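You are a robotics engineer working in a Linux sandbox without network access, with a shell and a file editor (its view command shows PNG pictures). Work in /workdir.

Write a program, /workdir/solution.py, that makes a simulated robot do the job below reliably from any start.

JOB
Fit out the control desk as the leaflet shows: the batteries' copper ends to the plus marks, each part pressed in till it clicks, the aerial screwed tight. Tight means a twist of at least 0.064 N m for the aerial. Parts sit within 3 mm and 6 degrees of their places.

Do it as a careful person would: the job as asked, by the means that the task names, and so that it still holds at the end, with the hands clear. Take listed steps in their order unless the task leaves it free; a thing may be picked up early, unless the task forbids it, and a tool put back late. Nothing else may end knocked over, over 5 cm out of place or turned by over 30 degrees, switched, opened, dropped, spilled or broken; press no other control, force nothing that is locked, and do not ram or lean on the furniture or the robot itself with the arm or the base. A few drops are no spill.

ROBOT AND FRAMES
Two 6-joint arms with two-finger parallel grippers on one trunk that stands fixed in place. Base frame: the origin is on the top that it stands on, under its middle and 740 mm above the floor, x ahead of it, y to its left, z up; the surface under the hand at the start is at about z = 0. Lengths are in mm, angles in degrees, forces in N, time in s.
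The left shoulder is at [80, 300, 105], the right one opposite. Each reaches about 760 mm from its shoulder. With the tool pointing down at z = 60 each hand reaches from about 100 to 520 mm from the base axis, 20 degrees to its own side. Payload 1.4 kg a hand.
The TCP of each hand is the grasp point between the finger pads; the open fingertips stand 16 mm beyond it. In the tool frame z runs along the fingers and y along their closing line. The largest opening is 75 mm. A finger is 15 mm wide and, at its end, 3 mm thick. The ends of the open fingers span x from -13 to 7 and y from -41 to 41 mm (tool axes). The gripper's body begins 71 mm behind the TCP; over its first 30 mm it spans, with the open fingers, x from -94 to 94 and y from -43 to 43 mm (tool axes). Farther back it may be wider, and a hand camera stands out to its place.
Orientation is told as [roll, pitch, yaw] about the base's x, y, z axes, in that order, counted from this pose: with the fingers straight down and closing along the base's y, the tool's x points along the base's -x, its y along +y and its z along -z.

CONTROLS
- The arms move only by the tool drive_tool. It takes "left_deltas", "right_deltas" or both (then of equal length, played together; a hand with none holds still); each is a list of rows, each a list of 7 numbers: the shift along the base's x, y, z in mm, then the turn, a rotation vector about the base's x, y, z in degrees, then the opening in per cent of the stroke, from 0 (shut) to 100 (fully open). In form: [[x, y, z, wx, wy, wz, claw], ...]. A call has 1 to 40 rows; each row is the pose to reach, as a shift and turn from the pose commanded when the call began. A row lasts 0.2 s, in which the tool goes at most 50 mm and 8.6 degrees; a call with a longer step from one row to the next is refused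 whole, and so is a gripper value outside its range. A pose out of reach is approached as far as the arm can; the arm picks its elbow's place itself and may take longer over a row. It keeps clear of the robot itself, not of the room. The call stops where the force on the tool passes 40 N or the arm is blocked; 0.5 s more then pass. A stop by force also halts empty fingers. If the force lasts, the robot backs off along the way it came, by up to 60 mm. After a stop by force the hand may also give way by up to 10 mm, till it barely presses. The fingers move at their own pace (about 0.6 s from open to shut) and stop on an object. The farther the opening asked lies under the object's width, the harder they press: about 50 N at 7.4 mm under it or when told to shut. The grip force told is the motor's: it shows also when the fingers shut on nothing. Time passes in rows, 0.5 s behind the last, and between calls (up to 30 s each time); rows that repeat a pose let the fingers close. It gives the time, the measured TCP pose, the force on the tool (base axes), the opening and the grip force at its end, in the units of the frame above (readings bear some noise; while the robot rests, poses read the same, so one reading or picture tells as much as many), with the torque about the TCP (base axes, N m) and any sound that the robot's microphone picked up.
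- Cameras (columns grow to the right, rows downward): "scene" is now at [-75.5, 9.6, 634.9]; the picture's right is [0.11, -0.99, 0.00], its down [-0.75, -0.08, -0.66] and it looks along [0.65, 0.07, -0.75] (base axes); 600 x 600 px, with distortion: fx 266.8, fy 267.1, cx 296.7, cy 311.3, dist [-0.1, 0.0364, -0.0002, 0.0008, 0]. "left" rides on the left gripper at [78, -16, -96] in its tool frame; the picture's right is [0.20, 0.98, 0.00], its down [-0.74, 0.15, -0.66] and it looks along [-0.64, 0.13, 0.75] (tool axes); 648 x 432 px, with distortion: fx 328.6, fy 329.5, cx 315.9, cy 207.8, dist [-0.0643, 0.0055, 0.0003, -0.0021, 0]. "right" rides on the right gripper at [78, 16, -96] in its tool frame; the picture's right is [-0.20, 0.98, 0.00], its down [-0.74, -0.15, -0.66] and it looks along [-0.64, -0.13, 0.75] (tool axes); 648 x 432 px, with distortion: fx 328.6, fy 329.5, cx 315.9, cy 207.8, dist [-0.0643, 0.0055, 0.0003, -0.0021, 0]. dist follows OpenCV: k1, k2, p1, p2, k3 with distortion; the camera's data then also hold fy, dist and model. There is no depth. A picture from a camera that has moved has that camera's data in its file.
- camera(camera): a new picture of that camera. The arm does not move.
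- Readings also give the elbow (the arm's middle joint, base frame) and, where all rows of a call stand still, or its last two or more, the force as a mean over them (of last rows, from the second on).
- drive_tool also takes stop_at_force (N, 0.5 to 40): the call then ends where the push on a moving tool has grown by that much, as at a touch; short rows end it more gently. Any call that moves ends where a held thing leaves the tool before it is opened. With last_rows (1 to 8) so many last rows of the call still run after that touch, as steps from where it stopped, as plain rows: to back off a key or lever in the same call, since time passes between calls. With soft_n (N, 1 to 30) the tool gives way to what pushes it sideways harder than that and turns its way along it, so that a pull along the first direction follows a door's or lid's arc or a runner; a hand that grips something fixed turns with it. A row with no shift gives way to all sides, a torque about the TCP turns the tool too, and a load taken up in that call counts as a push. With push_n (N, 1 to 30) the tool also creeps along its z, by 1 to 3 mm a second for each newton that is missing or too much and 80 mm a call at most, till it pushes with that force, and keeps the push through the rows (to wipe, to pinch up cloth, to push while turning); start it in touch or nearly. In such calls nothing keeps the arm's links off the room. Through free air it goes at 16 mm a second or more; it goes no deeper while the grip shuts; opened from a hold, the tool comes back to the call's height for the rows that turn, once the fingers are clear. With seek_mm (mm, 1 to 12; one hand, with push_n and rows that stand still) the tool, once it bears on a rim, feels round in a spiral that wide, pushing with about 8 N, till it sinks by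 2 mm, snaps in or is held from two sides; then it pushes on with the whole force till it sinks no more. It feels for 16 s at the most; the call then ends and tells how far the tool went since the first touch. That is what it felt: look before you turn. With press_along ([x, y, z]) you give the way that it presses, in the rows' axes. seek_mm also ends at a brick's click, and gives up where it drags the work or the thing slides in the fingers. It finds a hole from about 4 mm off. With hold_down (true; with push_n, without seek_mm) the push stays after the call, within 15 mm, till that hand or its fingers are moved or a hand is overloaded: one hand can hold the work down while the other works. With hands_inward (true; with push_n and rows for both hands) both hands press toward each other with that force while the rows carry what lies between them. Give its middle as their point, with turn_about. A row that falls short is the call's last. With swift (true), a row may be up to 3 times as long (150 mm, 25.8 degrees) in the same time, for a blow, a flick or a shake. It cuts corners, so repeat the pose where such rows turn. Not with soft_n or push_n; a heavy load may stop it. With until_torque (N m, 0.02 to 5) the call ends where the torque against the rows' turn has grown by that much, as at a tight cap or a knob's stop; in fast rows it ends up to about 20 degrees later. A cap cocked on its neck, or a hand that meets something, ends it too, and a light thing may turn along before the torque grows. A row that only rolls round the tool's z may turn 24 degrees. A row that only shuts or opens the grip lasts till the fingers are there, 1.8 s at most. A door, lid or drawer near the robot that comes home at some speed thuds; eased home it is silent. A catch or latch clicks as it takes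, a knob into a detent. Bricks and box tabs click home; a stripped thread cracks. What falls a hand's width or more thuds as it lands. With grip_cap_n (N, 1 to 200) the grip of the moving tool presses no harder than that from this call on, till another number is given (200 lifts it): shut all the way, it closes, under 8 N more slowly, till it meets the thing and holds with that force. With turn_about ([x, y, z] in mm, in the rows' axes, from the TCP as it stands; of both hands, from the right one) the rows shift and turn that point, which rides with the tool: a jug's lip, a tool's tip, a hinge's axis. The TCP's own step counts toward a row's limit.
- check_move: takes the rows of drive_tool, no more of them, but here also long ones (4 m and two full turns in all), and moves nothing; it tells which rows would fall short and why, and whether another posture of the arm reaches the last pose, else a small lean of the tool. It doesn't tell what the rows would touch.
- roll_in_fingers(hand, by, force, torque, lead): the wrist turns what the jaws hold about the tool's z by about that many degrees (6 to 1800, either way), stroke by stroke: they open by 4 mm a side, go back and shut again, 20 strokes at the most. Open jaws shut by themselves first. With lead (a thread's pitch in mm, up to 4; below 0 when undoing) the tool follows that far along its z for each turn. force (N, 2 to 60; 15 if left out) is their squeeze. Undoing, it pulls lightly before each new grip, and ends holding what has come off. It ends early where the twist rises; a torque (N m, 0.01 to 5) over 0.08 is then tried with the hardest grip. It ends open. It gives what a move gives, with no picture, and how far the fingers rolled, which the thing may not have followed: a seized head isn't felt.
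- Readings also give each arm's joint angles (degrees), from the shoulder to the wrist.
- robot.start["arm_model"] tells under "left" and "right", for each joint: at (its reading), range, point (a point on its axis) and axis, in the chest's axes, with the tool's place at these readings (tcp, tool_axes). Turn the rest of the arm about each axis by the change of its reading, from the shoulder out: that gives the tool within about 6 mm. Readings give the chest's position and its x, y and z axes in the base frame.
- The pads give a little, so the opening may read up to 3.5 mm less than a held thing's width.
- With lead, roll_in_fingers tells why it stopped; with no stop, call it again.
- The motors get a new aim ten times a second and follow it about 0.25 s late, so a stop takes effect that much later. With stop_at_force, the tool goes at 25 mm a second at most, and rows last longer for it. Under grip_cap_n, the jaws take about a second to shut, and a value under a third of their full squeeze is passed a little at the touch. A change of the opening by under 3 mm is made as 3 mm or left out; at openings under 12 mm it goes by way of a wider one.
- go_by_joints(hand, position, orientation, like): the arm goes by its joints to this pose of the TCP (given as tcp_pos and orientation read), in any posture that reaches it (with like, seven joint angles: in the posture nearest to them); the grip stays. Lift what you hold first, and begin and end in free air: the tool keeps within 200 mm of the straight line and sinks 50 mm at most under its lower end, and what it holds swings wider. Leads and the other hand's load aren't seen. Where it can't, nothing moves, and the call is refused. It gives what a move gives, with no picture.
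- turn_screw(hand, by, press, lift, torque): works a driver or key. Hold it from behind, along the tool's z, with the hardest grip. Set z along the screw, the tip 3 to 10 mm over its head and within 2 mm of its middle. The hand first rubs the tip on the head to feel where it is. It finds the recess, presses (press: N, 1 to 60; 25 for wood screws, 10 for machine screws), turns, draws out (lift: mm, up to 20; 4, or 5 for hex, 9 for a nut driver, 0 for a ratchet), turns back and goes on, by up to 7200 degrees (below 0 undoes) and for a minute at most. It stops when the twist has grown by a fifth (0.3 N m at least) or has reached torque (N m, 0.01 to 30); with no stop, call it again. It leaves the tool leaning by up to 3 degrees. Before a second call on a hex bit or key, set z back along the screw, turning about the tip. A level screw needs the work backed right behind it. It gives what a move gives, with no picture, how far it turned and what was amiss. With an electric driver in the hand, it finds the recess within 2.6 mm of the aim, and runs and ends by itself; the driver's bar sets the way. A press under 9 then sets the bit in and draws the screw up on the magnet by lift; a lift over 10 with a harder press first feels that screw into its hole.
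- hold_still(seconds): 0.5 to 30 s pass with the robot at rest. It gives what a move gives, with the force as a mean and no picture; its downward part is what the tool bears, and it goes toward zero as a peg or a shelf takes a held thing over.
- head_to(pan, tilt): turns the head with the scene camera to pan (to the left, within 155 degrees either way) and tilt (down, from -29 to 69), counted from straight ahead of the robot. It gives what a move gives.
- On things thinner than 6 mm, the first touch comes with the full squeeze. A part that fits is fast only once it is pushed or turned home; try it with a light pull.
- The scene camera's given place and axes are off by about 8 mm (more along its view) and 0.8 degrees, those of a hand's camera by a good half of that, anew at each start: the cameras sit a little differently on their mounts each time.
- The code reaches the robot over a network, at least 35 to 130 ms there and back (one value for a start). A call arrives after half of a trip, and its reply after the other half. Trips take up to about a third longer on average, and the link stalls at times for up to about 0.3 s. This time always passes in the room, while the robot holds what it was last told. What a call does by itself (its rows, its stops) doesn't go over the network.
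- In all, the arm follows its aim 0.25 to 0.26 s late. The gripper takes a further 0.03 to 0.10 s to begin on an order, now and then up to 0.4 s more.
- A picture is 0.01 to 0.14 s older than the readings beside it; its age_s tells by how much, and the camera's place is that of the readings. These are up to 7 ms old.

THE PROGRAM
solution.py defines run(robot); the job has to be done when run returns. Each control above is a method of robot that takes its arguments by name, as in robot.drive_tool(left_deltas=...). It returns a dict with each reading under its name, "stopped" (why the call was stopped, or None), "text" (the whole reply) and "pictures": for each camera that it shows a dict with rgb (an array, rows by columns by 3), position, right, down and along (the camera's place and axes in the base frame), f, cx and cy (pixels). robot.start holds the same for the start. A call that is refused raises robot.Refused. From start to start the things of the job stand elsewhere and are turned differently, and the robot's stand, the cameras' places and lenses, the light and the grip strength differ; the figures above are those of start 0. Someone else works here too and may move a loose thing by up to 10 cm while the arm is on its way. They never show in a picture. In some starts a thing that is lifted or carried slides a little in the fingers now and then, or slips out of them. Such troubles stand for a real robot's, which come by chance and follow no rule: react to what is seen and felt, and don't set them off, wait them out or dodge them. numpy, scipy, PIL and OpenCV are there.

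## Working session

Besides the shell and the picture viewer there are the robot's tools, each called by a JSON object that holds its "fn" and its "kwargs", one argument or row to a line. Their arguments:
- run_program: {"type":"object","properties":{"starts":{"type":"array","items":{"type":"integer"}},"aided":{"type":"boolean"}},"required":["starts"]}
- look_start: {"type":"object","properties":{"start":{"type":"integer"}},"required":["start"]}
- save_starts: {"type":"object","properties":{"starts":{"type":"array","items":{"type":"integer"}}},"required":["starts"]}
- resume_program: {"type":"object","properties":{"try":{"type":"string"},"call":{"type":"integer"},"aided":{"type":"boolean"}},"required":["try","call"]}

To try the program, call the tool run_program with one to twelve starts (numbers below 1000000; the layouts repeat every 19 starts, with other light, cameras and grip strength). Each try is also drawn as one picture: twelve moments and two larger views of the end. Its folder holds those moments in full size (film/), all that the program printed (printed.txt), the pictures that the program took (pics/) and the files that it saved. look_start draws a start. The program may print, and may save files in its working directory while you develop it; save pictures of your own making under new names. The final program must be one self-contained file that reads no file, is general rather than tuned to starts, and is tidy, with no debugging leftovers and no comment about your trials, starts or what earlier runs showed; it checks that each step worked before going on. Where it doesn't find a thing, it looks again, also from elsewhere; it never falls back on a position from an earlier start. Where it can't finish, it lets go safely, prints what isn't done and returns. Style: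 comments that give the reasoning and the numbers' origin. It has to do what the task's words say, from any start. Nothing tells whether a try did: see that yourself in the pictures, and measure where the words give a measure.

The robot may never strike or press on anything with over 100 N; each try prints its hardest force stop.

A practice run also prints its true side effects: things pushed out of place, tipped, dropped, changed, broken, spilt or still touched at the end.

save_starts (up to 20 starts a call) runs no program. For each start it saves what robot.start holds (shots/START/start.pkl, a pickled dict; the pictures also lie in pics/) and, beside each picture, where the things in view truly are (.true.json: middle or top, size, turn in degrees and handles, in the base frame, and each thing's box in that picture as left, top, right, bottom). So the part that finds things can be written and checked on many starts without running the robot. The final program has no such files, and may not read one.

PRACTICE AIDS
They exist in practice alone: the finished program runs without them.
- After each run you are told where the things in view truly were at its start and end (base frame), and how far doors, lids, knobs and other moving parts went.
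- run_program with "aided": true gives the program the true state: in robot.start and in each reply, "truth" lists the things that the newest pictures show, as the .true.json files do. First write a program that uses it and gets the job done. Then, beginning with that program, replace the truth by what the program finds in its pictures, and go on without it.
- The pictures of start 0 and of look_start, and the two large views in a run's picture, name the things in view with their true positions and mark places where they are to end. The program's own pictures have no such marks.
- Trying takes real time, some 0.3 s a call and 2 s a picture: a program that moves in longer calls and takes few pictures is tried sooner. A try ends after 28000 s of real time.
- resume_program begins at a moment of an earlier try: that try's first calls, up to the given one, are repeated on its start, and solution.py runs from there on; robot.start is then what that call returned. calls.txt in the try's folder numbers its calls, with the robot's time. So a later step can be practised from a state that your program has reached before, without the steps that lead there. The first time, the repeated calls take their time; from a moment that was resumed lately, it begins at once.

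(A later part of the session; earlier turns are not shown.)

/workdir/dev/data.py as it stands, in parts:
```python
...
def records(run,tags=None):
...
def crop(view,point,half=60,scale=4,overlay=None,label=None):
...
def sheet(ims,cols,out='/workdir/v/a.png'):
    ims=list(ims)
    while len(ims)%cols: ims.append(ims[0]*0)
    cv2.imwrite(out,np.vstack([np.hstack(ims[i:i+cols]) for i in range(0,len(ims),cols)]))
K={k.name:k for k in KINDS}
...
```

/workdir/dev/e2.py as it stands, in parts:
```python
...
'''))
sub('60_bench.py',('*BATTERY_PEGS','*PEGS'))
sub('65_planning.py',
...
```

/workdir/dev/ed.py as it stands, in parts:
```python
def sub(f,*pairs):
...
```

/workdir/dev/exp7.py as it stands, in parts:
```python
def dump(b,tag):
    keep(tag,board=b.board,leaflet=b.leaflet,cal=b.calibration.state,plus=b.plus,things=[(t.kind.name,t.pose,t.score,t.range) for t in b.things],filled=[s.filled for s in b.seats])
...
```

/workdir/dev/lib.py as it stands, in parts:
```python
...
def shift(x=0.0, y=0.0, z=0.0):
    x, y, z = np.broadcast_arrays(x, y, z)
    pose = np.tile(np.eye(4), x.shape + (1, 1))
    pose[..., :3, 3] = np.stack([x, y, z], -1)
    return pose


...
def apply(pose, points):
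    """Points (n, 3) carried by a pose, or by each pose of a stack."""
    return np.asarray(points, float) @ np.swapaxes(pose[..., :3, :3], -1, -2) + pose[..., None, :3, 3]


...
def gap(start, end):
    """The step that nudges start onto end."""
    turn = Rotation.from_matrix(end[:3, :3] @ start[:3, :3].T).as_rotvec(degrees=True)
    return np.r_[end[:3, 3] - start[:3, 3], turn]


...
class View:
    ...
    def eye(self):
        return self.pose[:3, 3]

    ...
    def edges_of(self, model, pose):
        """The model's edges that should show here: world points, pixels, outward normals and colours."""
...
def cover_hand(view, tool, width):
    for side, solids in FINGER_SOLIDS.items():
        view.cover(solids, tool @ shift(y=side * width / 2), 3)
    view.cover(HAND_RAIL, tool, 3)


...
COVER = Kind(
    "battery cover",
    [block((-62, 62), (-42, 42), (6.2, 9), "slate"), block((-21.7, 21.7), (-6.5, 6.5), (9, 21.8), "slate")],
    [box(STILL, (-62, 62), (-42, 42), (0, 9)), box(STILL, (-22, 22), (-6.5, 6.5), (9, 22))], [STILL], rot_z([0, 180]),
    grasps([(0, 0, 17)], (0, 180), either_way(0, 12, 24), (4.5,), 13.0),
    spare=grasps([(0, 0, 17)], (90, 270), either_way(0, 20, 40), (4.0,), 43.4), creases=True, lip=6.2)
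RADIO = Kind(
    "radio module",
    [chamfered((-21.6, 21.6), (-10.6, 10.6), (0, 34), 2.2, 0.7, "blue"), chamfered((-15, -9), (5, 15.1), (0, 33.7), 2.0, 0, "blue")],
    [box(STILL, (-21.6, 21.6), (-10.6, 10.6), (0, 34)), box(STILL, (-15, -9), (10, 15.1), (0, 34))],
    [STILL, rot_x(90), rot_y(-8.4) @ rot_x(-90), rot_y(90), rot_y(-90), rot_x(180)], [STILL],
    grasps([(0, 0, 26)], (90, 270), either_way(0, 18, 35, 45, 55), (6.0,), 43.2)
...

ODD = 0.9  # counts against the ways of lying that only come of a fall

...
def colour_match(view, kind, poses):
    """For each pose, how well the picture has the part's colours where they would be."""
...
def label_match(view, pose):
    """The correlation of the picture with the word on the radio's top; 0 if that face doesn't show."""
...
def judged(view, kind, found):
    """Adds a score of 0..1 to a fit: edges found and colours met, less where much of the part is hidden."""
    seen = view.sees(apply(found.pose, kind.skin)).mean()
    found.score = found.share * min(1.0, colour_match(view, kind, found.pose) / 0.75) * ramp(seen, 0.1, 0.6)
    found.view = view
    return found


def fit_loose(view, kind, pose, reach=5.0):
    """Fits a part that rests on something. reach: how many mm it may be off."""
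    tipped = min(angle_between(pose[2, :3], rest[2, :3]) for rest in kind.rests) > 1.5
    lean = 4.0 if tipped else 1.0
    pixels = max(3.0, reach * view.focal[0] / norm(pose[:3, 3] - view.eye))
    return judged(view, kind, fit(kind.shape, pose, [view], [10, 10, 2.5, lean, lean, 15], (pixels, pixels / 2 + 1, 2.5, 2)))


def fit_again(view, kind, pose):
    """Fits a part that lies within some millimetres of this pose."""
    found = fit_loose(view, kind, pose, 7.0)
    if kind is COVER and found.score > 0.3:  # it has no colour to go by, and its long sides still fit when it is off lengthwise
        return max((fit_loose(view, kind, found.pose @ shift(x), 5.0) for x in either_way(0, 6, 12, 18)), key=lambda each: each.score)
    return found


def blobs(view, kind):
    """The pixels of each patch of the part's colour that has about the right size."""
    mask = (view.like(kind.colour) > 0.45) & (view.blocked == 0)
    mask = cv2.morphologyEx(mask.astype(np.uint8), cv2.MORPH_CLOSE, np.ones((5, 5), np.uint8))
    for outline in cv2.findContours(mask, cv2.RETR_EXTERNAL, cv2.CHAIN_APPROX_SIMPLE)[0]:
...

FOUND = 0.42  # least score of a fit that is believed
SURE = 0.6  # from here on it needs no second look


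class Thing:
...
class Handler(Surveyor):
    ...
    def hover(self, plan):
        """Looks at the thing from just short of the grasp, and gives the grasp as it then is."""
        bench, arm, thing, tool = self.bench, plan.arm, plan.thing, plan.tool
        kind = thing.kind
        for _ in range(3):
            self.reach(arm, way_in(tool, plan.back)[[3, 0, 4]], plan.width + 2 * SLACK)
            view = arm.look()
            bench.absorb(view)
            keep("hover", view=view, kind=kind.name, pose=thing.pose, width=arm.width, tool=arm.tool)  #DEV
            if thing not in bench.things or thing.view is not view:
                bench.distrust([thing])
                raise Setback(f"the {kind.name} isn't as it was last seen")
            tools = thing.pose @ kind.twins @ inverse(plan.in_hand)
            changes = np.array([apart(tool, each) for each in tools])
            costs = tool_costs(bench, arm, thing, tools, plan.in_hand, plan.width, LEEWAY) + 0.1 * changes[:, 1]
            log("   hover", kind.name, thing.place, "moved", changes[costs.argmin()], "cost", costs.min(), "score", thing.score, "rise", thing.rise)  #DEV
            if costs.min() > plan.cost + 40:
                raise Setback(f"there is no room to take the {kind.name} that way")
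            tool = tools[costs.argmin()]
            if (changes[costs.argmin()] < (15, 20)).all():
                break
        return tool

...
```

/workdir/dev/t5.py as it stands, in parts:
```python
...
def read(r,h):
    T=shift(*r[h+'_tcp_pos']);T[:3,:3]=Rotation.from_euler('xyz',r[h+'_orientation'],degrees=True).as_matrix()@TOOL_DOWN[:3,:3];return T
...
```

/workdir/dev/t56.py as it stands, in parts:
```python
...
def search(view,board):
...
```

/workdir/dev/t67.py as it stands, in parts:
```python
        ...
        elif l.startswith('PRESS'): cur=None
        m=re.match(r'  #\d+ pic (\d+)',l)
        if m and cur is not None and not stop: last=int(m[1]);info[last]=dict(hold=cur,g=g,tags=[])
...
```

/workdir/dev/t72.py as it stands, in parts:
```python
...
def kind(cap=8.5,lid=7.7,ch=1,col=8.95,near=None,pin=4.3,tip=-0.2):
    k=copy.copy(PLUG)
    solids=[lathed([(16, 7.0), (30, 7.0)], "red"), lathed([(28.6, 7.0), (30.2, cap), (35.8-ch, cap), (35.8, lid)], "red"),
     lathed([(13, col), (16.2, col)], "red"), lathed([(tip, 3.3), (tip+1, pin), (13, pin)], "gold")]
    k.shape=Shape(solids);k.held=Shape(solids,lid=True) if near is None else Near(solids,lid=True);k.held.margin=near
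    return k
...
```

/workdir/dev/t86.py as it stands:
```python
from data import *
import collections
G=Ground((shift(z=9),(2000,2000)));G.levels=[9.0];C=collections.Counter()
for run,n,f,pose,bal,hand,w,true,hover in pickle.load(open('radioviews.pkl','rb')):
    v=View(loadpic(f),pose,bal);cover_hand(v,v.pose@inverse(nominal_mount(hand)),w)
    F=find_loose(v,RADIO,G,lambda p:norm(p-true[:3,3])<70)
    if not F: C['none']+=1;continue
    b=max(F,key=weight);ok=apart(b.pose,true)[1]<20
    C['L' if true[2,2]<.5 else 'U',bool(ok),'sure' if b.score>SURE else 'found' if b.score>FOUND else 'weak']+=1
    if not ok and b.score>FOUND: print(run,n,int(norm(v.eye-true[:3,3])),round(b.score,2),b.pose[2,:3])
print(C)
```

View /workdir/v/a.png

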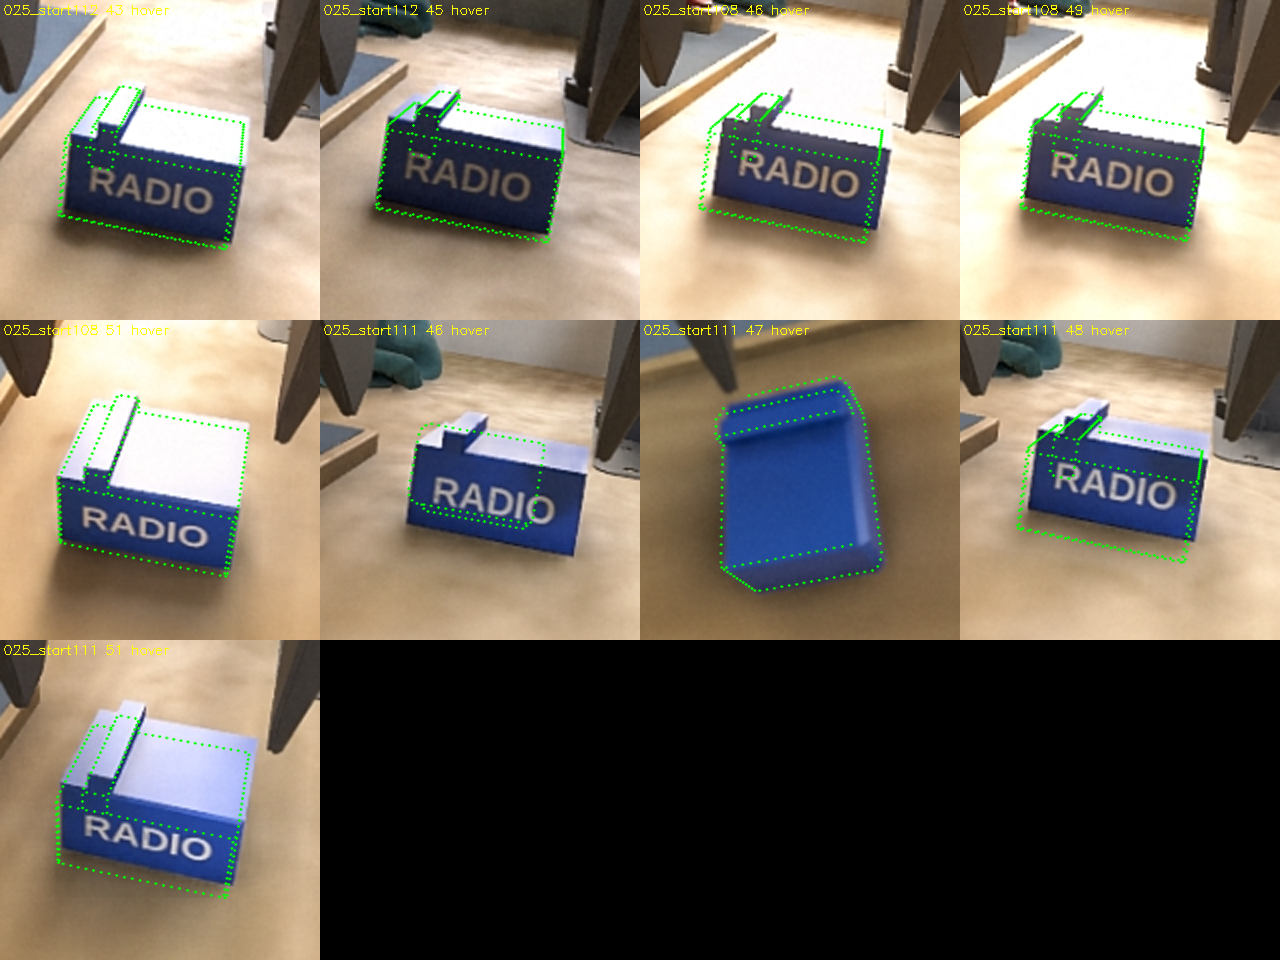

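```bash
cd /workdir; cat src/25_colours.py src/30_vision.py; sed -n 60,155p src/20_shapes.py
```

```text
# ---------------------------------------------------------------------------
# Colours, after a white balance on the desk's top. Hue is what glints and shadows
# change least, so most colours are a band of hue and a least saturation.
# ---------------------------------------------------------------------------

COLOURS = {  # middle hue, half width, saturation from which it begins to count, and counts fully
    "copper": (27, 9, 0.42, 0.58), "orange": (20, 10, 0.30, 0.48), "gold": (46, 9, 0.36, 0.48),
    "red": (356, 13, 0.25, 0.45), "green": (135, 35, 0.18, 0.35), "blue": (222, 18, 0.36, 0.50),
    "mat": (213, 25, 0.10, 0.18)}


def neutralising(pixels):
    """The gains that make these pixels' middle colour grey."""
    logs = np.log(pixels.reshape(-1, 3) + 4.0)
    return np.exp(np.median(logs[:, 1:2] - logs, 0))


def likeness(rgb, colour):
    """0..1: how much white-balanced pixels look like one of the things' colours."""
    hsv = cv2.cvtColor(np.ascontiguousarray(rgb, np.float32).reshape(1, -1, 3), cv2.COLOR_RGB2HSV)
    hue, saturation, value = np.moveaxis(hsv.reshape(rgb.shape), -1, 0)
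    if colour == "dark":
        return ramp(value, 0.52, 0.30) * ramp(saturation, 0.50, 0.30)
    if colour == "dim":  # a dark thing in any light
        return ramp(value, 0.90, 0.60) * ramp(saturation, 0.50, 0.30)
    if colour == "pale":
        return ramp(saturation, 0.24, 0.14) * ramp(value, 0.45, 0.6)
    if colour == "slate":  # the cover: the mat's hue at about half its saturation, or a glint
        return ramp(saturation, 0.28, 0.20) * ramp(rgb[..., 2] - rgb[..., 0], -0.03, 0.03) * ramp(value, 0.25, 0.40)
    middle, half, faint, full = COLOURS[colour]
    return ramp(abs((hue - middle + 180) % 360 - 180), half + 5, half - 2) * ramp(saturation, faint, full) * ramp(value, 0.06, 0.14)


# ---------------------------------------------------------------------------
# Pictures, and fitting a model's edges to them
# ---------------------------------------------------------------------------


class View:
    """One picture with its lens, the camera's best known pose and what is known to block it."""

    def __init__(self, picture, pose=None, balance=(1.0, 1.0, 1.0)):
        self.picture = picture
        self.told = np.eye(4)
        self.told[:3] = np.array([picture[k] for k in ("right", "down", "along", "position")]).T
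        self.told[:3, :3] = Rotation.from_matrix(self.told[:3, :3]).as_matrix()
        self.pose = self.told if pose is None else pose
        self.balance = np.array(balance, np.float32)
        self.size = np.array(picture["rgb"].shape[1::-1])
        self.focal = np.array([picture["f"], picture.get("fy", picture["f"])])
        self.centre = np.array([picture["cx"], picture["cy"]])
        self.distortion = np.array(picture.get("dist", np.zeros(5)), float)
        self.blocked = np.zeros(self.size[::-1], np.uint8)  # pixels covered by the hand
        self.blockers = []  # (solids, pose) of other things in the way
        self.likenesses = {}

    @property
    def eye(self):
        return self.pose[:3, 3]

    @cached_property
    def rgb(self):
        """White-balanced, slightly smoothed against grain, and scaled so that the picture's light parts are 1."""
        rgb = cv2.GaussianBlur(self.picture["rgb"].astype(np.float32), (0, 0), 0.7) * self.balance
        return rgb / np.float32(np.percentile(rgb[::8, ::8].max(2), 80))

    def like(self, colour):
        if colour not in self.likenesses:
            self.likenesses[colour] = likeness(self.rgb, colour)
        return self.likenesses[colour]

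    def project(self, points):
        local = (points - self.eye) @ self.pose[:3, :3]
        depth = np.maximum(local[..., 2], 1.0)
        x, y = local[..., 0] / depth, local[..., 1] / depth
        k1, k2, p1, p2, k3 = self.distortion
        r = np.minimum(x * x + y * y, 3.0)  # the polynomial only holds a little way past the corners
        radial = 1 + r * (k1 + r * (k2 + r * k3))
        return np.stack([x * radial + 2 * p1 * x * y + p2 * (r + 2 * x * x),
                         y * radial + 2 * p2 * x * y + p1 * (r + 2 * y * y)], -1) * self.focal + self.centre

    def rays(self, pixels):
        lens = np.array([[self.focal[0], 0, self.centre[0]], [0, self.focal[1], self.centre[1]], [0, 0, 1]])
        flat = cv2.undistortPoints(np.array(pixels, float).reshape(-1, 1, 2), lens, self.distortion)[:, 0]
        return unit(np.c_[flat, np.ones(len(flat))] @ self.pose[:3, :3].T)

    def on_plane(self, pixels, z):
        """Where the pixels' rays meet the level plane at height z."""
        rays = self.rays(pixels)
        return self.eye + rays * ((z - self.eye[2]) / np.minimum(rays[:, 2], -1e-3))[:, None]

    def lookup(self, image, pixels):
        """The image's values at the nearest pixels."""
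        index = np.clip(pixels + 0.5, 0, self.size - 1).astype(np.intp)
        return image[index[..., 1], index[..., 0]]

    def shows(self, pixels):
        """Which pixels lie in the picture and aren't covered by the hand."""
        return ((pixels > 3) & (pixels < self.size - 4)).all(-1) & (self.lookup(self.blocked, pixels) == 0)

    def sees(self, points):
        """Which points are in the picture with nothing known in the way."""
        shown = self.shows(self.project(points))
        for solids, where in self.blockers:
            shown[shown] = ~hidden_by(solids, where, points[shown], self.eye, 0.0)
        return shown

    def cover(self, solids, pose, margin):
        """Marks the solids' outline, grown by margin pixels, as blocked."""
        mask = np.zeros_like(self.blocked)
        for solid in solids:
            outline = self.project(apply(pose, np.r_[solid.corners, solid.samples[::4, 0]]))
            cv2.fillConvexPoly(mask, cv2.convexHull(np.clip(outline, -2000, 2000).round().astype(np.int32)), 1)
        self.blocked |= cv2.dilate(mask, np.ones((2 * margin + 1,) * 2, np.uint8))

    def edges_of(self, model, pose):
        """The model's edges that should show here: world points, pixels, outward normals and colours."""
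        edges = model.edges(apply(inverse(pose), [self.eye])[0])
        points = apply(pose, edges.points)
        pixels = self.project(points)
        along = self.project(apply(pose, edges.points + 0.1 * edges.along)) - pixels
        outward = self.project(apply(pose, edges.points + 0.1 * edges.outward)) - pixels
        normals = unit(along[:, ::-1] * [1, -1])
        normals *= np.where(np.sum(normals * outward, 1) < 0, -1, 1)[:, None]
        shown = self.sees(points)
        return points[shown], pixels[shown], normals[shown], edges.colours[shown]

    def nearest_edges(self, pixels, normals, colours, reach):
        """Along each normal, the offset in pixels to the likeliest edge within reach, and how clear it is."""
        offsets = np.arange(-reach - 2.0, reach + 2.01, 0.5)
        line = pixels[:, None] + normals[:, None] * offsets[:, None]
        sideways = (normals[:, ::-1] * [1, -1])[:, None]
        profile = sum(cv2.remap(self.rgb, (line + k * sideways).astype(np.float32), None, cv2.INTER_LINEAR,
                                borderMode=cv2.BORDER_REPLICATE) for k in (-1.2, 0, 1.2)) / 3
        change = norm(profile[:, 5:-3] - profile[:, 3:-5])
        contrast = change / np.sqrt(profile[:, 4:-4].mean(2) + 0.05)
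        offsets, rank = offsets[4:-4], np.sqrt(contrast)
        for colour in set(colours):
            chosen = colours == colour
            rank[chosen] *= edge_likeness(profile[chosen, :-8], profile[chosen, 8:], colour)
        peak = (change[:, 1:-1] >= change[:, :-2]) & (change[:, 1:-1] >= change[:, 2:])
        best = 1 + np.argmax(rank[:, 1:-1] * peak * np.exp(-0.7 * (offsets[1:-1] / reach) ** 2), 1)
        row = np.arange(len(best))
        a, b, c = change[row, best - 1], change[row, best], change[row, best + 1]
        found = offsets[best] + np.clip(0.25 * (a - c) / np.minimum(a - 2 * b + c, -1e-6), -0.25, 0.25)
        clear = ramp(rank[row, best], 0.10, 0.20) * peak[row, best - 1]
        return found, clear * self.shows(pixels + normals * found[:, None])


def ramp(value, zero, one):
    return np.clip((value - zero) / (one - zero), 0, 1)


def edge_likeness(inside, outside, colour):
    """How well the colours on the two sides of an edge suit the rim of a thing of this colour."""
    if colour in ("any", "slate"):
        return 1.0
    if colour == "darker":
        return 0.3 + 0.7 * (outside.sum(-1) > inside.sum(-1))
    if colour == "dark":
        return 0.3 + 0.7 * (outside.max(-1) > inside.max(-1)) * ramp(inside.max(-1), 0.8, 0.45)
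    own, other = likeness(inside, colour), likeness(outside, colour)
    return 0.3 + 0.7 * ramp(own - other, 0.0, 0.5)


class Fit:
    """A fitted pose, the share and the number of its edge points that were found, and its certainty."""

    def __init__(self, pose, share=0.0, count=0.0, information=None):
        self.pose, self.share, self.count, self.information = pose, share, count, information
        self.score, self.view = share, None


EDGE_NOISE = 0.8  # px; more than the scatter, as neighbouring edge points err alike


def fit(model, pose, views, spread, reaches=(6, 3, 2), prior=None):
    """Moves the model until its edges lie on the pictures' edges (robust Gauss-Newton).

    spread: how far the pose may stray from the prior (the starting pose if left out), either
    six standard deviations (shift, turn; base axes) or an information matrix.
    """
    prior = pose if prior is None else prior
    trust = np.diag(1.0 / np.square(spread)) if np.ndim(spread) == 1 else spread
    result = Fit(pose)
    for reach in reaches:
        slopes, misses, weights = [], [], []
        for view in views:
            points, pixels, normals, colours = view.edges_of(model, pose)
            if len(points) == 0:
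                continue
            found, clear = view.nearest_edges(pixels, normals, colours, reach)
            slope = np.stack([np.sum((view.project(points + 0.1 * axis) - pixels) * normals, 1) / 0.1
                              for axis in np.eye(3)], 1)
            slopes.append(np.c_[slope, np.radians(np.cross(points - pose[:3, 3], slope))])
            misses.append(found)
            weights.append(clear)
        if not slopes:
            return Fit(pose)
        slopes, misses, clear = np.concatenate(slopes), np.concatenate(misses), np.concatenate(weights)
        step, pull = np.zeros(6), trust @ gap(pose, prior)
        for scale in np.array([1.0, 0.6, 0.4, 0.25, 0.25]) * reach:
            weights = clear / (1 + ((misses - slopes @ step) / scale) ** 2) ** 2 / EDGE_NOISE**2
            information = slopes.T @ (slopes * weights[:, None])
            step = np.linalg.solve(information + trust, slopes.T @ (weights * misses) + pull)
        pose = nudged(pose, step)
        count = np.sum(clear * ramp(abs(misses - slopes @ step), 1.2, 0.6))
        result = Fit(pose, count / len(clear), count, information)
    return result


def edge_field(view, blur):
    """At each pixel a vector across the edge there, of nearly unit length where the edge is clear."""
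    grey = cv2.GaussianBlur(np.sqrt(view.rgb.mean(2)), (0, 0), blur)
    slope = np.dstack([cv2.Sobel(grey, -1, 1, 0), cv2.Sobel(grey, -1, 0, 1)])
    return slope / (norm(slope)[..., None] + 0.08 / blur)


def edge_scores(view, field, pixels, normals):
    """For stacks of edge pixels: how strongly the picture has edges there that run the same way."""
    return (np.sum(view.lookup(field, pixels) * normals, -1) ** 2 * view.shows(pixels)).sum(-1)


def match_plan(view, image, frame, extent, template, yaws):
    """Slides a template over the image as seen from straight above.

    frame: the level plane that is searched; extent: the ranges of its x and y. template(points, turn) gives
    the weights of points round the thing, which turn takes into its frame. Gives the best pose and its score.
    """
    step = 4.0
    x, y = np.meshgrid(*[np.arange(*span, step) for span in extent], indexing="ij")
    points = apply(frame, np.c_[x.ravel(), y.ravel(), np.zeros(x.size)])
    plan = (view.lookup(image, view.project(points)) * view.sees(points)).reshape(x.shape).astype(np.float32)
    reach = np.arange(-(len(x) // 2), len(x) // 2 + 1) * step
    around = np.c_[(*grid(reach, reach), np.zeros(len(reach) ** 2))]
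    found = []
    for yaw in yaws:
        weights = template(around, rot_z(-yaw)).reshape(len(reach), -1).astype(np.float32)
        match = cv2.filter2D(plan, -1, weights / weights.clip(0).sum(), borderType=cv2.BORDER_CONSTANT)
        found.append((match.max(), x.flat[match.argmax()], y.flat[match.argmax()], yaw))
    score, x, y, yaw = max(found)
    return frame @ shift(x, y) @ rot_z(yaw), score


class Edges:
    """Edge points of a model, in its own frame, as seen from one place.

    outward points from the side that has the named colour to the side that hasn't.
    """

    def __init__(self, points, along, outward, colours):
        self.points, self.along, self.outward = points, along, outward
        self.colours = np.broadcast_to(colours, len(points))

    def __getitem__(self, chosen):
        return Edges(self.points[chosen], self.along[chosen], self.outward[chosen], self.colours[chosen])

    @staticmethod
    def joined(parts):
        return Edges(*[np.concatenate([getattr(p, name) for p in parts])
                       for name in ("points", "along", "outward", "colours")])

    @staticmethod
    def line(a, b, outward, colour, spacing, margin=0.0):
        a, b = np.array(a, float), np.array(b, float)
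        a, b = a + unit(b - a) * margin, b - unit(b - a) * margin
        count = max(1, round(norm(b - a) / spacing))
        points = a + np.outer((np.arange(count) + 0.5) / count, b - a)
        return Edges(points, np.tile(unit(b - a), (count, 1)), np.tile(np.array(outward, float), (count, 1)), colour)

    @staticmethod
    def rectangle(centre, half, colour, spacing, margin=1.5):
        corners = np.array(centre) + np.array([[-1, -1, 0], [1, -1, 0], [1, 1, 0], [-1, 1, 0]]) * [*half, 0]
        return Edges.joined([Edges.line(a, b, np.cross(unit(b - a), UP), colour, spacing, margin)
                             for a, b in zip(corners, np.roll(corners, -1, 0))])

    @staticmethod
    def circle(centre, radius, colour, count):
        outward = rot_z(np.arange(count) * 360 / count)[:, :3, 0]
        return Edges(np.array(centre) + radius * outward, np.cross(UP, outward), outward, colour)


class Outline:
    """A model whose edges are the same from everywhere."""

    def __init__(self, *edges):
        self.outline = Edges.joined(edges)

    def edges(self, eye):
        return self.outline


class Shape:
    """Solids that move as one, and which of their edges count.

    Besides the outline: with creases, the sharp edges inside it; with lid, the rim of the top face.
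    span: only those between these heights.
    """

    def __init__(self, solids, creases=False, lid=False, span=(-np.inf, np.inf)):
        self.solids, self.creases, self.span = solids, creases, span
        self.corners = np.concatenate([solid.corners for solid in solids])
        self.lid = self.corners[:, 2].max() - 0.01 if lid else np.inf

    def edges(self, eye):
        found = []
        for solid in self.solids:
            points, along, first, second = np.swapaxes(solid.samples, 0, 1)
            facing = [np.sum(normals * (eye - points), 1) > 0 for normals in (first, second)]
            rim = facing[0] != facing[1]
            crease = facing[0] & facing[1] & ((np.sum(first * second, 1) < 0.5) & self.creases | (points[:, 2] > self.lid))
            edges = Edges(points, along, first + second, np.where(rim, solid.colour, "any"))
            edges = edges[(rim | crease) & (points[:, 2] > self.span[0]) & (points[:, 2] < self.span[1])]
            for other in self.solids:
                if other is not solid:
                    # An edge doesn't show behind another solid, nor (unless shaded) before one of its own colour.
                    enters, leaves = other.crossing(edges.points, unit(eye - edges.points), -0.05)
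                    blends = other.colour == solid.colour
                    if self.creases and blends:
                        edges.colours = np.where(enters < leaves, "any", edges.colours)
                    edges = edges[(enters > leaves) | (leaves < 0.3) & (self.creases or not blends or edges.points[:, 2] > self.lid)]
            found.append(edges)
        return Edges.joined(found)


def box(pose, x, y, z):
    """A box from its extents in the frame of the pose: (pose of its middle, half sizes)."""
    low, high = np.array([x, y, z], float).T
    return pose @ shift(*(low + high) / 2), (high - low) / 2


def drum(pose, radius, z):
    """A round box about the z axis of the pose: (pose of its middle, [radius, half height])."""
    return pose @ shift(z=(z[0] + z[1]) / 2), np.array([radius, (z[1] - z[0]) / 2])


def placed(pose, boxes):
    return [(pose @ where, half) for where, half in boxes]
```

```bash
cd /workdir/dev; cat > t87.py <<'E'
# hovers that failed: collect
from data import *
import re
out=[]
for run in sorted(os.listdir('../runs')):
    if run[:3] not in ('021','022','023','024','025') or not os.path.exists(f'../runs/{run}/dev.txt'): continue
    L=open(f'../runs/{run}/dev.txt').read().splitlines();bad=[];n=None
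    for l in L:
        m=re.search(r' pic (\d+) ',l)
        if m: n=int(m[1])
        if "isn't as it was last seen" in l: bad.append(n)
    if not bad: continue
    for t,k in records(run,['hover']):
        if k['view'].n in bad:
            out.append((run,k))
print(len(out))
ims=[];seen={}
for run,k in out:
    v=k['view'];kind=K[k['kind']];cover_hand(v,k['tool'],k['width'])
    key=(run,k['kind'],tuple((k['pose'][:2,3]/30).round()));seen[key]=seen.get(key,0)+1
    if seen[key]>1: continue
    _,px,_,_=v.edges_of(kind.shape,k['pose'])
    ims.append(crop(v,apply(k['pose'],[kind.middle])[0],90,1,[(px[::3],(0,255,0))],f"{run[1:3]}/{run[9:]} {v.n} {k['kind'][:7]}"))
sheet(ims,8)
for run,k in out: k['view'].__dict__.pop('rgb',None)
pickle.dump(out,open('badhovers.pkl','wb'))
E
python3 t87.py
```

```text
53
```

View /workdir/v/a.png

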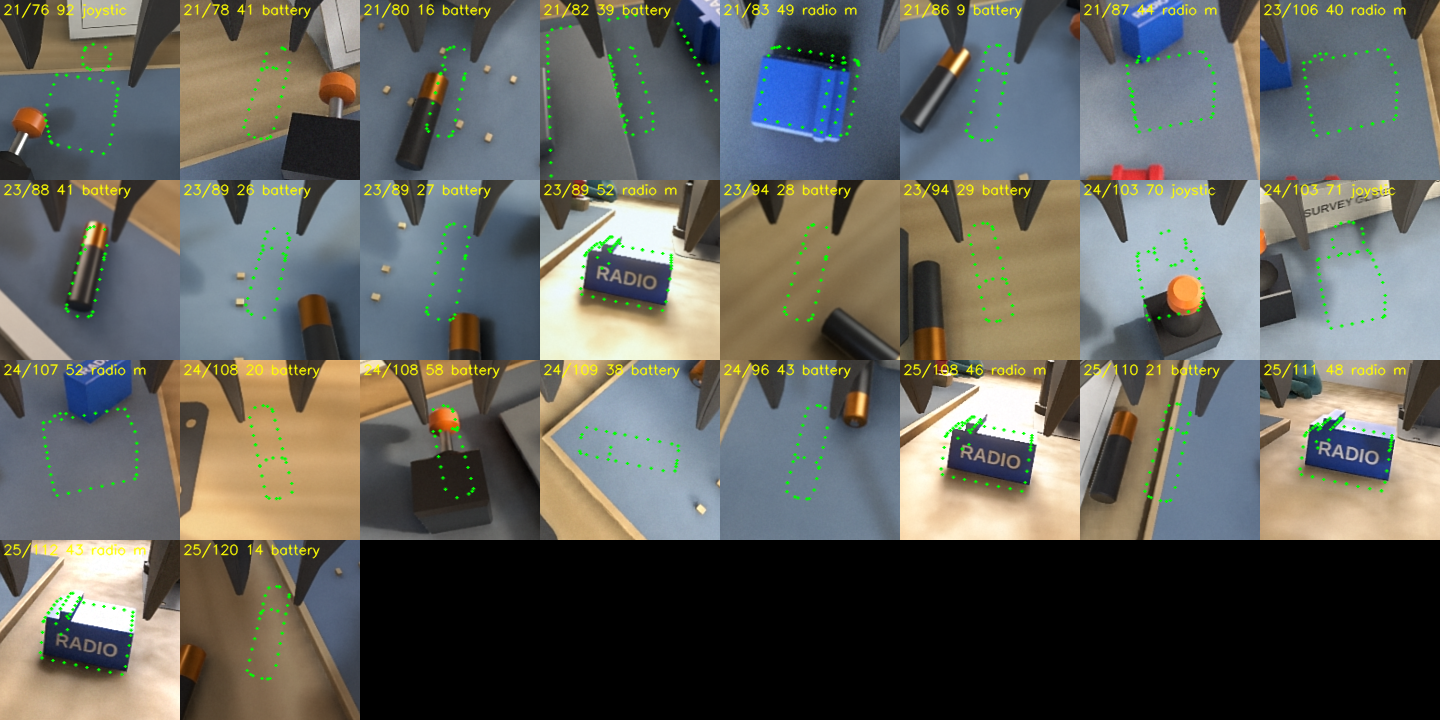

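```bash
cd /workdir/dev; cat > t88.py <<'E'
from data import *
out=pickle.load(open('badhovers.pkl','rb'));ims=[]
for run,k in out:
    if not k['kind'].startswith('radio'): continue
    v=k['view'];P=k['pose']
    f=fit_again(v,RADIO,P)
    fs=[fit_loose(v,RADIO,shift(*d)@P,5.0) for d in np.r_[np.zeros((1,3)),4*np.eye(3),-4*np.eye(3)]]
    g=max(fs,key=lambda f:f.share)
    print(run,v.n,'now %.2f sh %.2f col %.2f lab %.2f'%(f.score,f.share,colour_match(v,RADIO,f.pose),label_match(v,f.pose)),gap(P,f.pose),'| multi %.2f sh %.2f col %.2f lab %.2f'%(g.score,g.share,colour_match(v,RADIO,g.pose),label_match(v,g.pose)),gap(P,g.pose))
    if g.share>.3:
        _,px,_,_=v.edges_of(RADIO.shape,g.pose)
        ims.append(crop(v,apply(P,[RADIO.middle])[0],70,2,[(px[::2],(0,255,0))],f"{run[9:]} {v.n}"))
sheet(ims,5)
E
python3 t88.py
```

```text
021_start83 49 now 0.25 sh 0.25 col 0.99 lab 0.00 [ 1.3 -3.6 -2.1 -0.7  0.1 -2.8] | multi 0.75 sh 0.75 col 0.99 lab 0.00 [-3.5 -3.8 -2.1 -2.3  1.2  0.7]
021_start87 44 now 0.00 sh 0.05 col 0.01 lab 0.15 [-0.7 -2.1  0.2  0.1 -0.  -0.1] | multi 0.00 sh 0.05 col 0.01 lab 0.10 [-1.8  3.7 -0.1 -0.  -0.   0.9]
023_start106 40 now 0.00 sh 0.02 col 0.01 lab 0.06 [-0.3  0.8 -0.1 -0.   0.   4.4] | multi 0.00 sh 0.03 col 0.01 lab 0.05 [ 2.5  7.1  0.   0.1 -0.1  0.3]
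023_start89 52 now 0.09 sh 0.33 col 0.21 lab 0.61 [ 4.4 -3.9 -0.7  0.1  0.   9. ] | multi 0.10 sh 0.45 col 0.17 lab 0.70 [ 0.  -4.4  1.3 -0.1 -0.7  0.8]
023_start89 56 now 0.15 sh 0.34 col 0.32 lab 0.42 [-3.4 -1.  -1.8  0.1 -0.3 -4.2] | multi 0.11 sh 0.47 col 0.18 lab 0.73 [-0.9 -0.4  1.8 -0.4 -0.9  0.5]
024_start107 52 now 0.00 sh 0.03 col 0.01 lab 0.06 [-0.2 -0.5 -0.  -0.   0.  -5. ] | multi 0.00 sh 0.03 col 0.01 lab 0.07 [-0.3 -0.5 -0.  -0.  -0.  -4.8]
025_start108 46 now 0.18 sh 0.43 col 0.32 lab 0.34 [ -4.  -21.2  -4.7   0.3  -0.4  -1.7] | multi 0.12 sh 0.47 col 0.20 lab 0.74 [-2.1 -2.4  3.   0.2 -0.9  0.4]
025_start108 49 now 0.10 sh 0.33 col 0.22 lab 0.73 [ 3.1 -1.   0.7  0.1  0.4  6.8] | multi 0.13 sh 0.55 col 0.18 lab 0.76 [-1.2 -0.4  2.8  0.3  0.9 -1.2]
025_start108 51 now 0.14 sh 0.57 col 0.18 lab 0.76 [0.2 0.7 2.5 0.3 0.4 0.9] | multi 0.14 sh 0.57 col 0.18 lab 0.76 [0.2 0.6 2.5 0.3 0.4 0.9]
025_start111 48 now 0.23 sh 0.26 col 0.66 lab 0.25 [ -0.2 -21.7  -2.2   0.5   0.8  -5.1] | multi 0.40 sh 0.53 col 0.57 lab 0.78 [-1.5 -1.7  4.9  0.1 -0.1  0. ]
025_start111 51 now 0.21 sh 0.69 col 0.23 lab 0.78 [-1.5  0.3  5.3  0.3 -0.3 -0.8] | multi 0.21 sh 0.68 col 0.23 lab 0.78 [-1.5  0.3  5.3  0.3 -0.3 -0.8]
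025_start111 54 now 0.21 sh 0.24 col 0.65 lab 0.35 [  0.6 -16.6  -1.7   0.3   0.3  -4.4] | multi 0.46 sh 0.54 col 0.63 lab 0.77 [ 0.4  0.5  4.8 -0.3 -0.2 -0.2]
025_start112 43 now 0.30 sh 0.49 col 0.46 lab 0.76 [-1.3 -0.6  1.7 -0.1 -0.3 -0.3] | multi 0.31 sh 0.49 col 0.46 lab 0.77 [-1.3 -0.6  1.7 -0.1 -0.3 -0.3]
025_start112 45 now 0.24 sh 0.41 col 0.44 lab 0.78 [ 3.1 -0.7  1.7  0.9 -0.9  5.4] | multi 0.34 sh 0.57 col 0.44 lab 0.77 [ 0.4  0.4  2.4 -0.5 -1.2  0.6]
025_start112 51 now 0.37 sh 0.57 col 0.49 lab 0.76 [-4.8 -0.5  2.  -0.1  0.2  0.3] | multi 0.38 sh 0.57 col 0.49 lab 0.76 [-4.8 -0.5  2.  -0.1  0.2  0.3]
025_start112 53 now 0.15 sh 0.21 col 0.55 lab 0.46 [  2.2 -17.7  -3.9   0.1   1.    0.5] | multi 0.36 sh 0.56 col 0.48 lab 0.78 [-0.8 -2.   2.6 -0.5  0.6  0.5]
025_start112 59 now 0.33 sh 0.51 col 0.49 lab 0.76 [-2.6 -2.5  1.5  0.2  0.1  1. ] | multi 0.33 sh 0.51 col 0.49 lab 0.76 [-2.6 -2.6  1.5  0.2  0.1  1. ]
025_start112 65 now 0.17 sh 0.25 col 0.50 lab 0.45 [ -3.3 -15.3  -3.2   0.3   1.   -4.5] | multi 0.36 sh 0.57 col 0.47 lab 0.77 [-2.6 -1.5  2.5 -0.4  0.6  0.5]
025_start112 71 now 0.37 sh 0.56 col 0.49 lab 0.75 [-0.2 -3.6  1.9 -0.5  0.1 -0.4] | multi 0.39 sh 0.57 col 0.52 lab 0.74 [-0.6 -3.4  1.8 -0.   0.5 -1.1]
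025_start112 77 now 0.26 sh 0.33 col 0.58 lab 0.59 [ -0.5 -11.7  -2.6   0.1   0.2   7.6] | multi 0.36 sh 0.58 col 0.47 lab 0.78 [-3.6 -0.9  2.5 -0.5  0.4  0.4]
```

View /workdir/v/a.png

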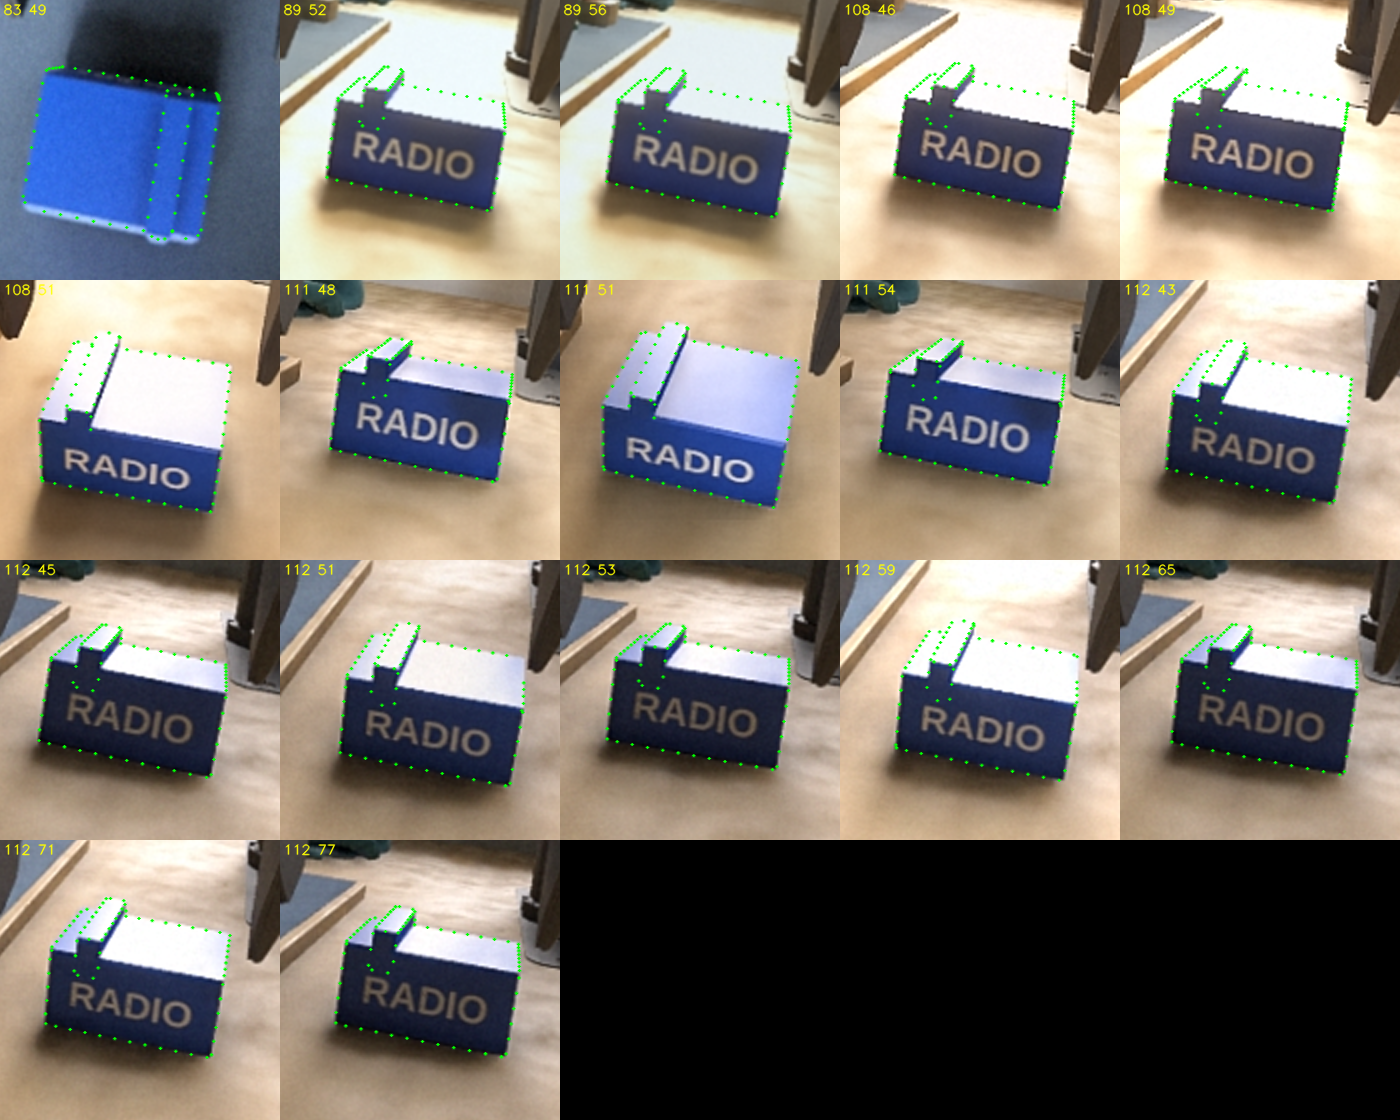

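```bash
cd /workdir/dev; cp lib.py lib025.py; cat > /tmp/e.py <<'E'
from ed import sub
sub('60_bench.py',('''FOUND = 0.42  # least score of a fit that is believed
SURE = 0.6  # from here on it needs no second look

''',''))
sub('48_finding.py',
('''ODD = 0.9  #''','''FOUND = 0.42  # least score of a fit that is believed
SURE = 0.6  # from here on it needs no second look
ODD = 0.9  #'''),
('''    found.view = view
    return found
''','''    if kind is RADIO and found.score < SURE and label_match(view, found.pose) > 0.65:
        found.score = found.share + 0.15  # glare can wash out a face's colour and rims, but its word vouches for it
    found.view = view
    return found
'''),
('''key=lambda each: each.score)
    return found


def blobs''','''key=lambda each: each.score)
    if kind is not COVER and found.score < SURE:  # it may have caught on wrong edges; the best of six more tries has to be clearly good
        other = max((fit_loose(view, kind, shift(*step) @ pose) for step in 4 * np.r_[np.eye(3), -np.eye(3)]), key=lambda each: each.score)
        return other if other.score > max(found.score, 0.55) else found
    return found


def blobs'''))
E
PYTHONPATH=.:$PYTHONPATH python3 /tmp/e.py; python3 build.py; sed -n 1,12p ../src/60_bench.py; cat > t89.py <<'E'
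from data import *
import lib025,time
out=pickle.load(open('badhovers.pkl','rb'));ims=[]
for run,k in out:
    v=k['view'];P=k['pose'];kind=K[k['kind']];t0=time.time()
    f=fit_again(v,kind,P)
    print(run,v.n,kind.name[:7],'%.2f'%f.score,gap(P,f.pose),'%.2fs'%(time.time()-t0)) if f.score>.3 or kind is RADIO else None
E
python3 t89.py; python3 t86.py 2>&1 | tail -12
```

```text
# ---------------------------------------------------------------------------
# What is known of the bench, kept up to date from every picture
# ---------------------------------------------------------------------------


class Thing:
    """A loose part. Its pose rests on the ground as that is known; in its last picture,
    which the arm's sag had placed a little wrongly, it seemed higher by rise."""

    def __init__(self, kind):
021_start83 49 radio m 0.75 [-3.5 -3.8 -2.1 -2.3  1.2  0.7] 0.25s
021_start87 44 radio m 0.00 [-0.7 -2.1  0.2  0.1 -0.  -0.1] 0.28s
023_start106 40 radio m 0.00 [-0.3  0.8 -0.1 -0.   0.   4.4] 0.27s
023_start88 41 battery 0.34 [-2.9  0.6  0.3  0.   0.  -8.3] 0.24s
023_start89 52 radio m 0.60 [ 0.  -4.4  1.3 -0.1 -0.7  0.8] 0.33s
023_start89 56 radio m 0.62 [-0.9 -0.4  1.8 -0.4 -0.9  0.5] 0.34s
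024_start107 52 radio m 0.00 [-0.2 -0.5 -0.  -0.   0.  -5. ] 0.31s
025_start108 46 radio m 0.61 [-2.1 -2.4  2.9  0.2 -0.9  0.5] 0.28s
025_start108 49 radio m 0.70 [-1.2 -0.4  2.8  0.3  0.9 -1.2] 0.28s
025_start108 51 radio m 0.72 [0.2 0.7 2.5 0.3 0.4 0.9] 0.07s
025_start111 48 radio m 0.68 [-1.5 -1.7  4.9  0.1 -0.1  0. ] 0.26s
025_start111 51 radio m 0.84 [-1.5  0.3  5.3  0.3 -0.3 -0.8] 0.06s
025_start111 54 radio m 0.69 [ 0.4  0.5  4.8 -0.3 -0.2 -0.2] 0.25s
025_start112 43 radio m 0.64 [-1.3 -0.6  1.7 -0.1 -0.3 -0.3] 0.06s
025_start112 45 radio m 0.72 [ 0.4  0.4  2.4 -0.6 -1.2  0.6] 0.19s
025_start112 51 radio m 0.72 [-4.8 -0.5  2.  -0.1  0.2  0.3] 0.05s
025_start112 53 radio m 0.71 [-0.8 -2.   2.6 -0.5  0.6  0.5] 0.25s
025_start112 59 radio m 0.66 [-2.6 -2.5  1.5  0.2  0.1  1. ] 0.06s
025_start112 65 radio m 0.72 [-2.6 -1.5  2.5 -0.4  0.6  0.5] 0.26s
025_start112 71 radio m 0.71 [-0.2 -3.6  1.9 -0.5  0.1 -0.4] 0.06s
025_start112 77 radio m 0.67 [-3.8 -1.1  2.4 -0.4  0.4  0.2] 0.25s
020_start61 1 378 0.47 [ 0.1 -1.   0. ]
021_start85 10 317 0.57 [ 0.2 -1.  -0. ]
Counter({('L', True, 'sure'): 65, ('U', True, 'sure'): 36, ('U', True, 'found'): 13, ('L', True, 'found'): 8, ('L', False, 'weak'): 6, ('L', True, 'weak'): 4, ('L', False, 'found'): 2, ('U', True, 'weak'): 1, ('U', False, 'weak'): 1})
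```

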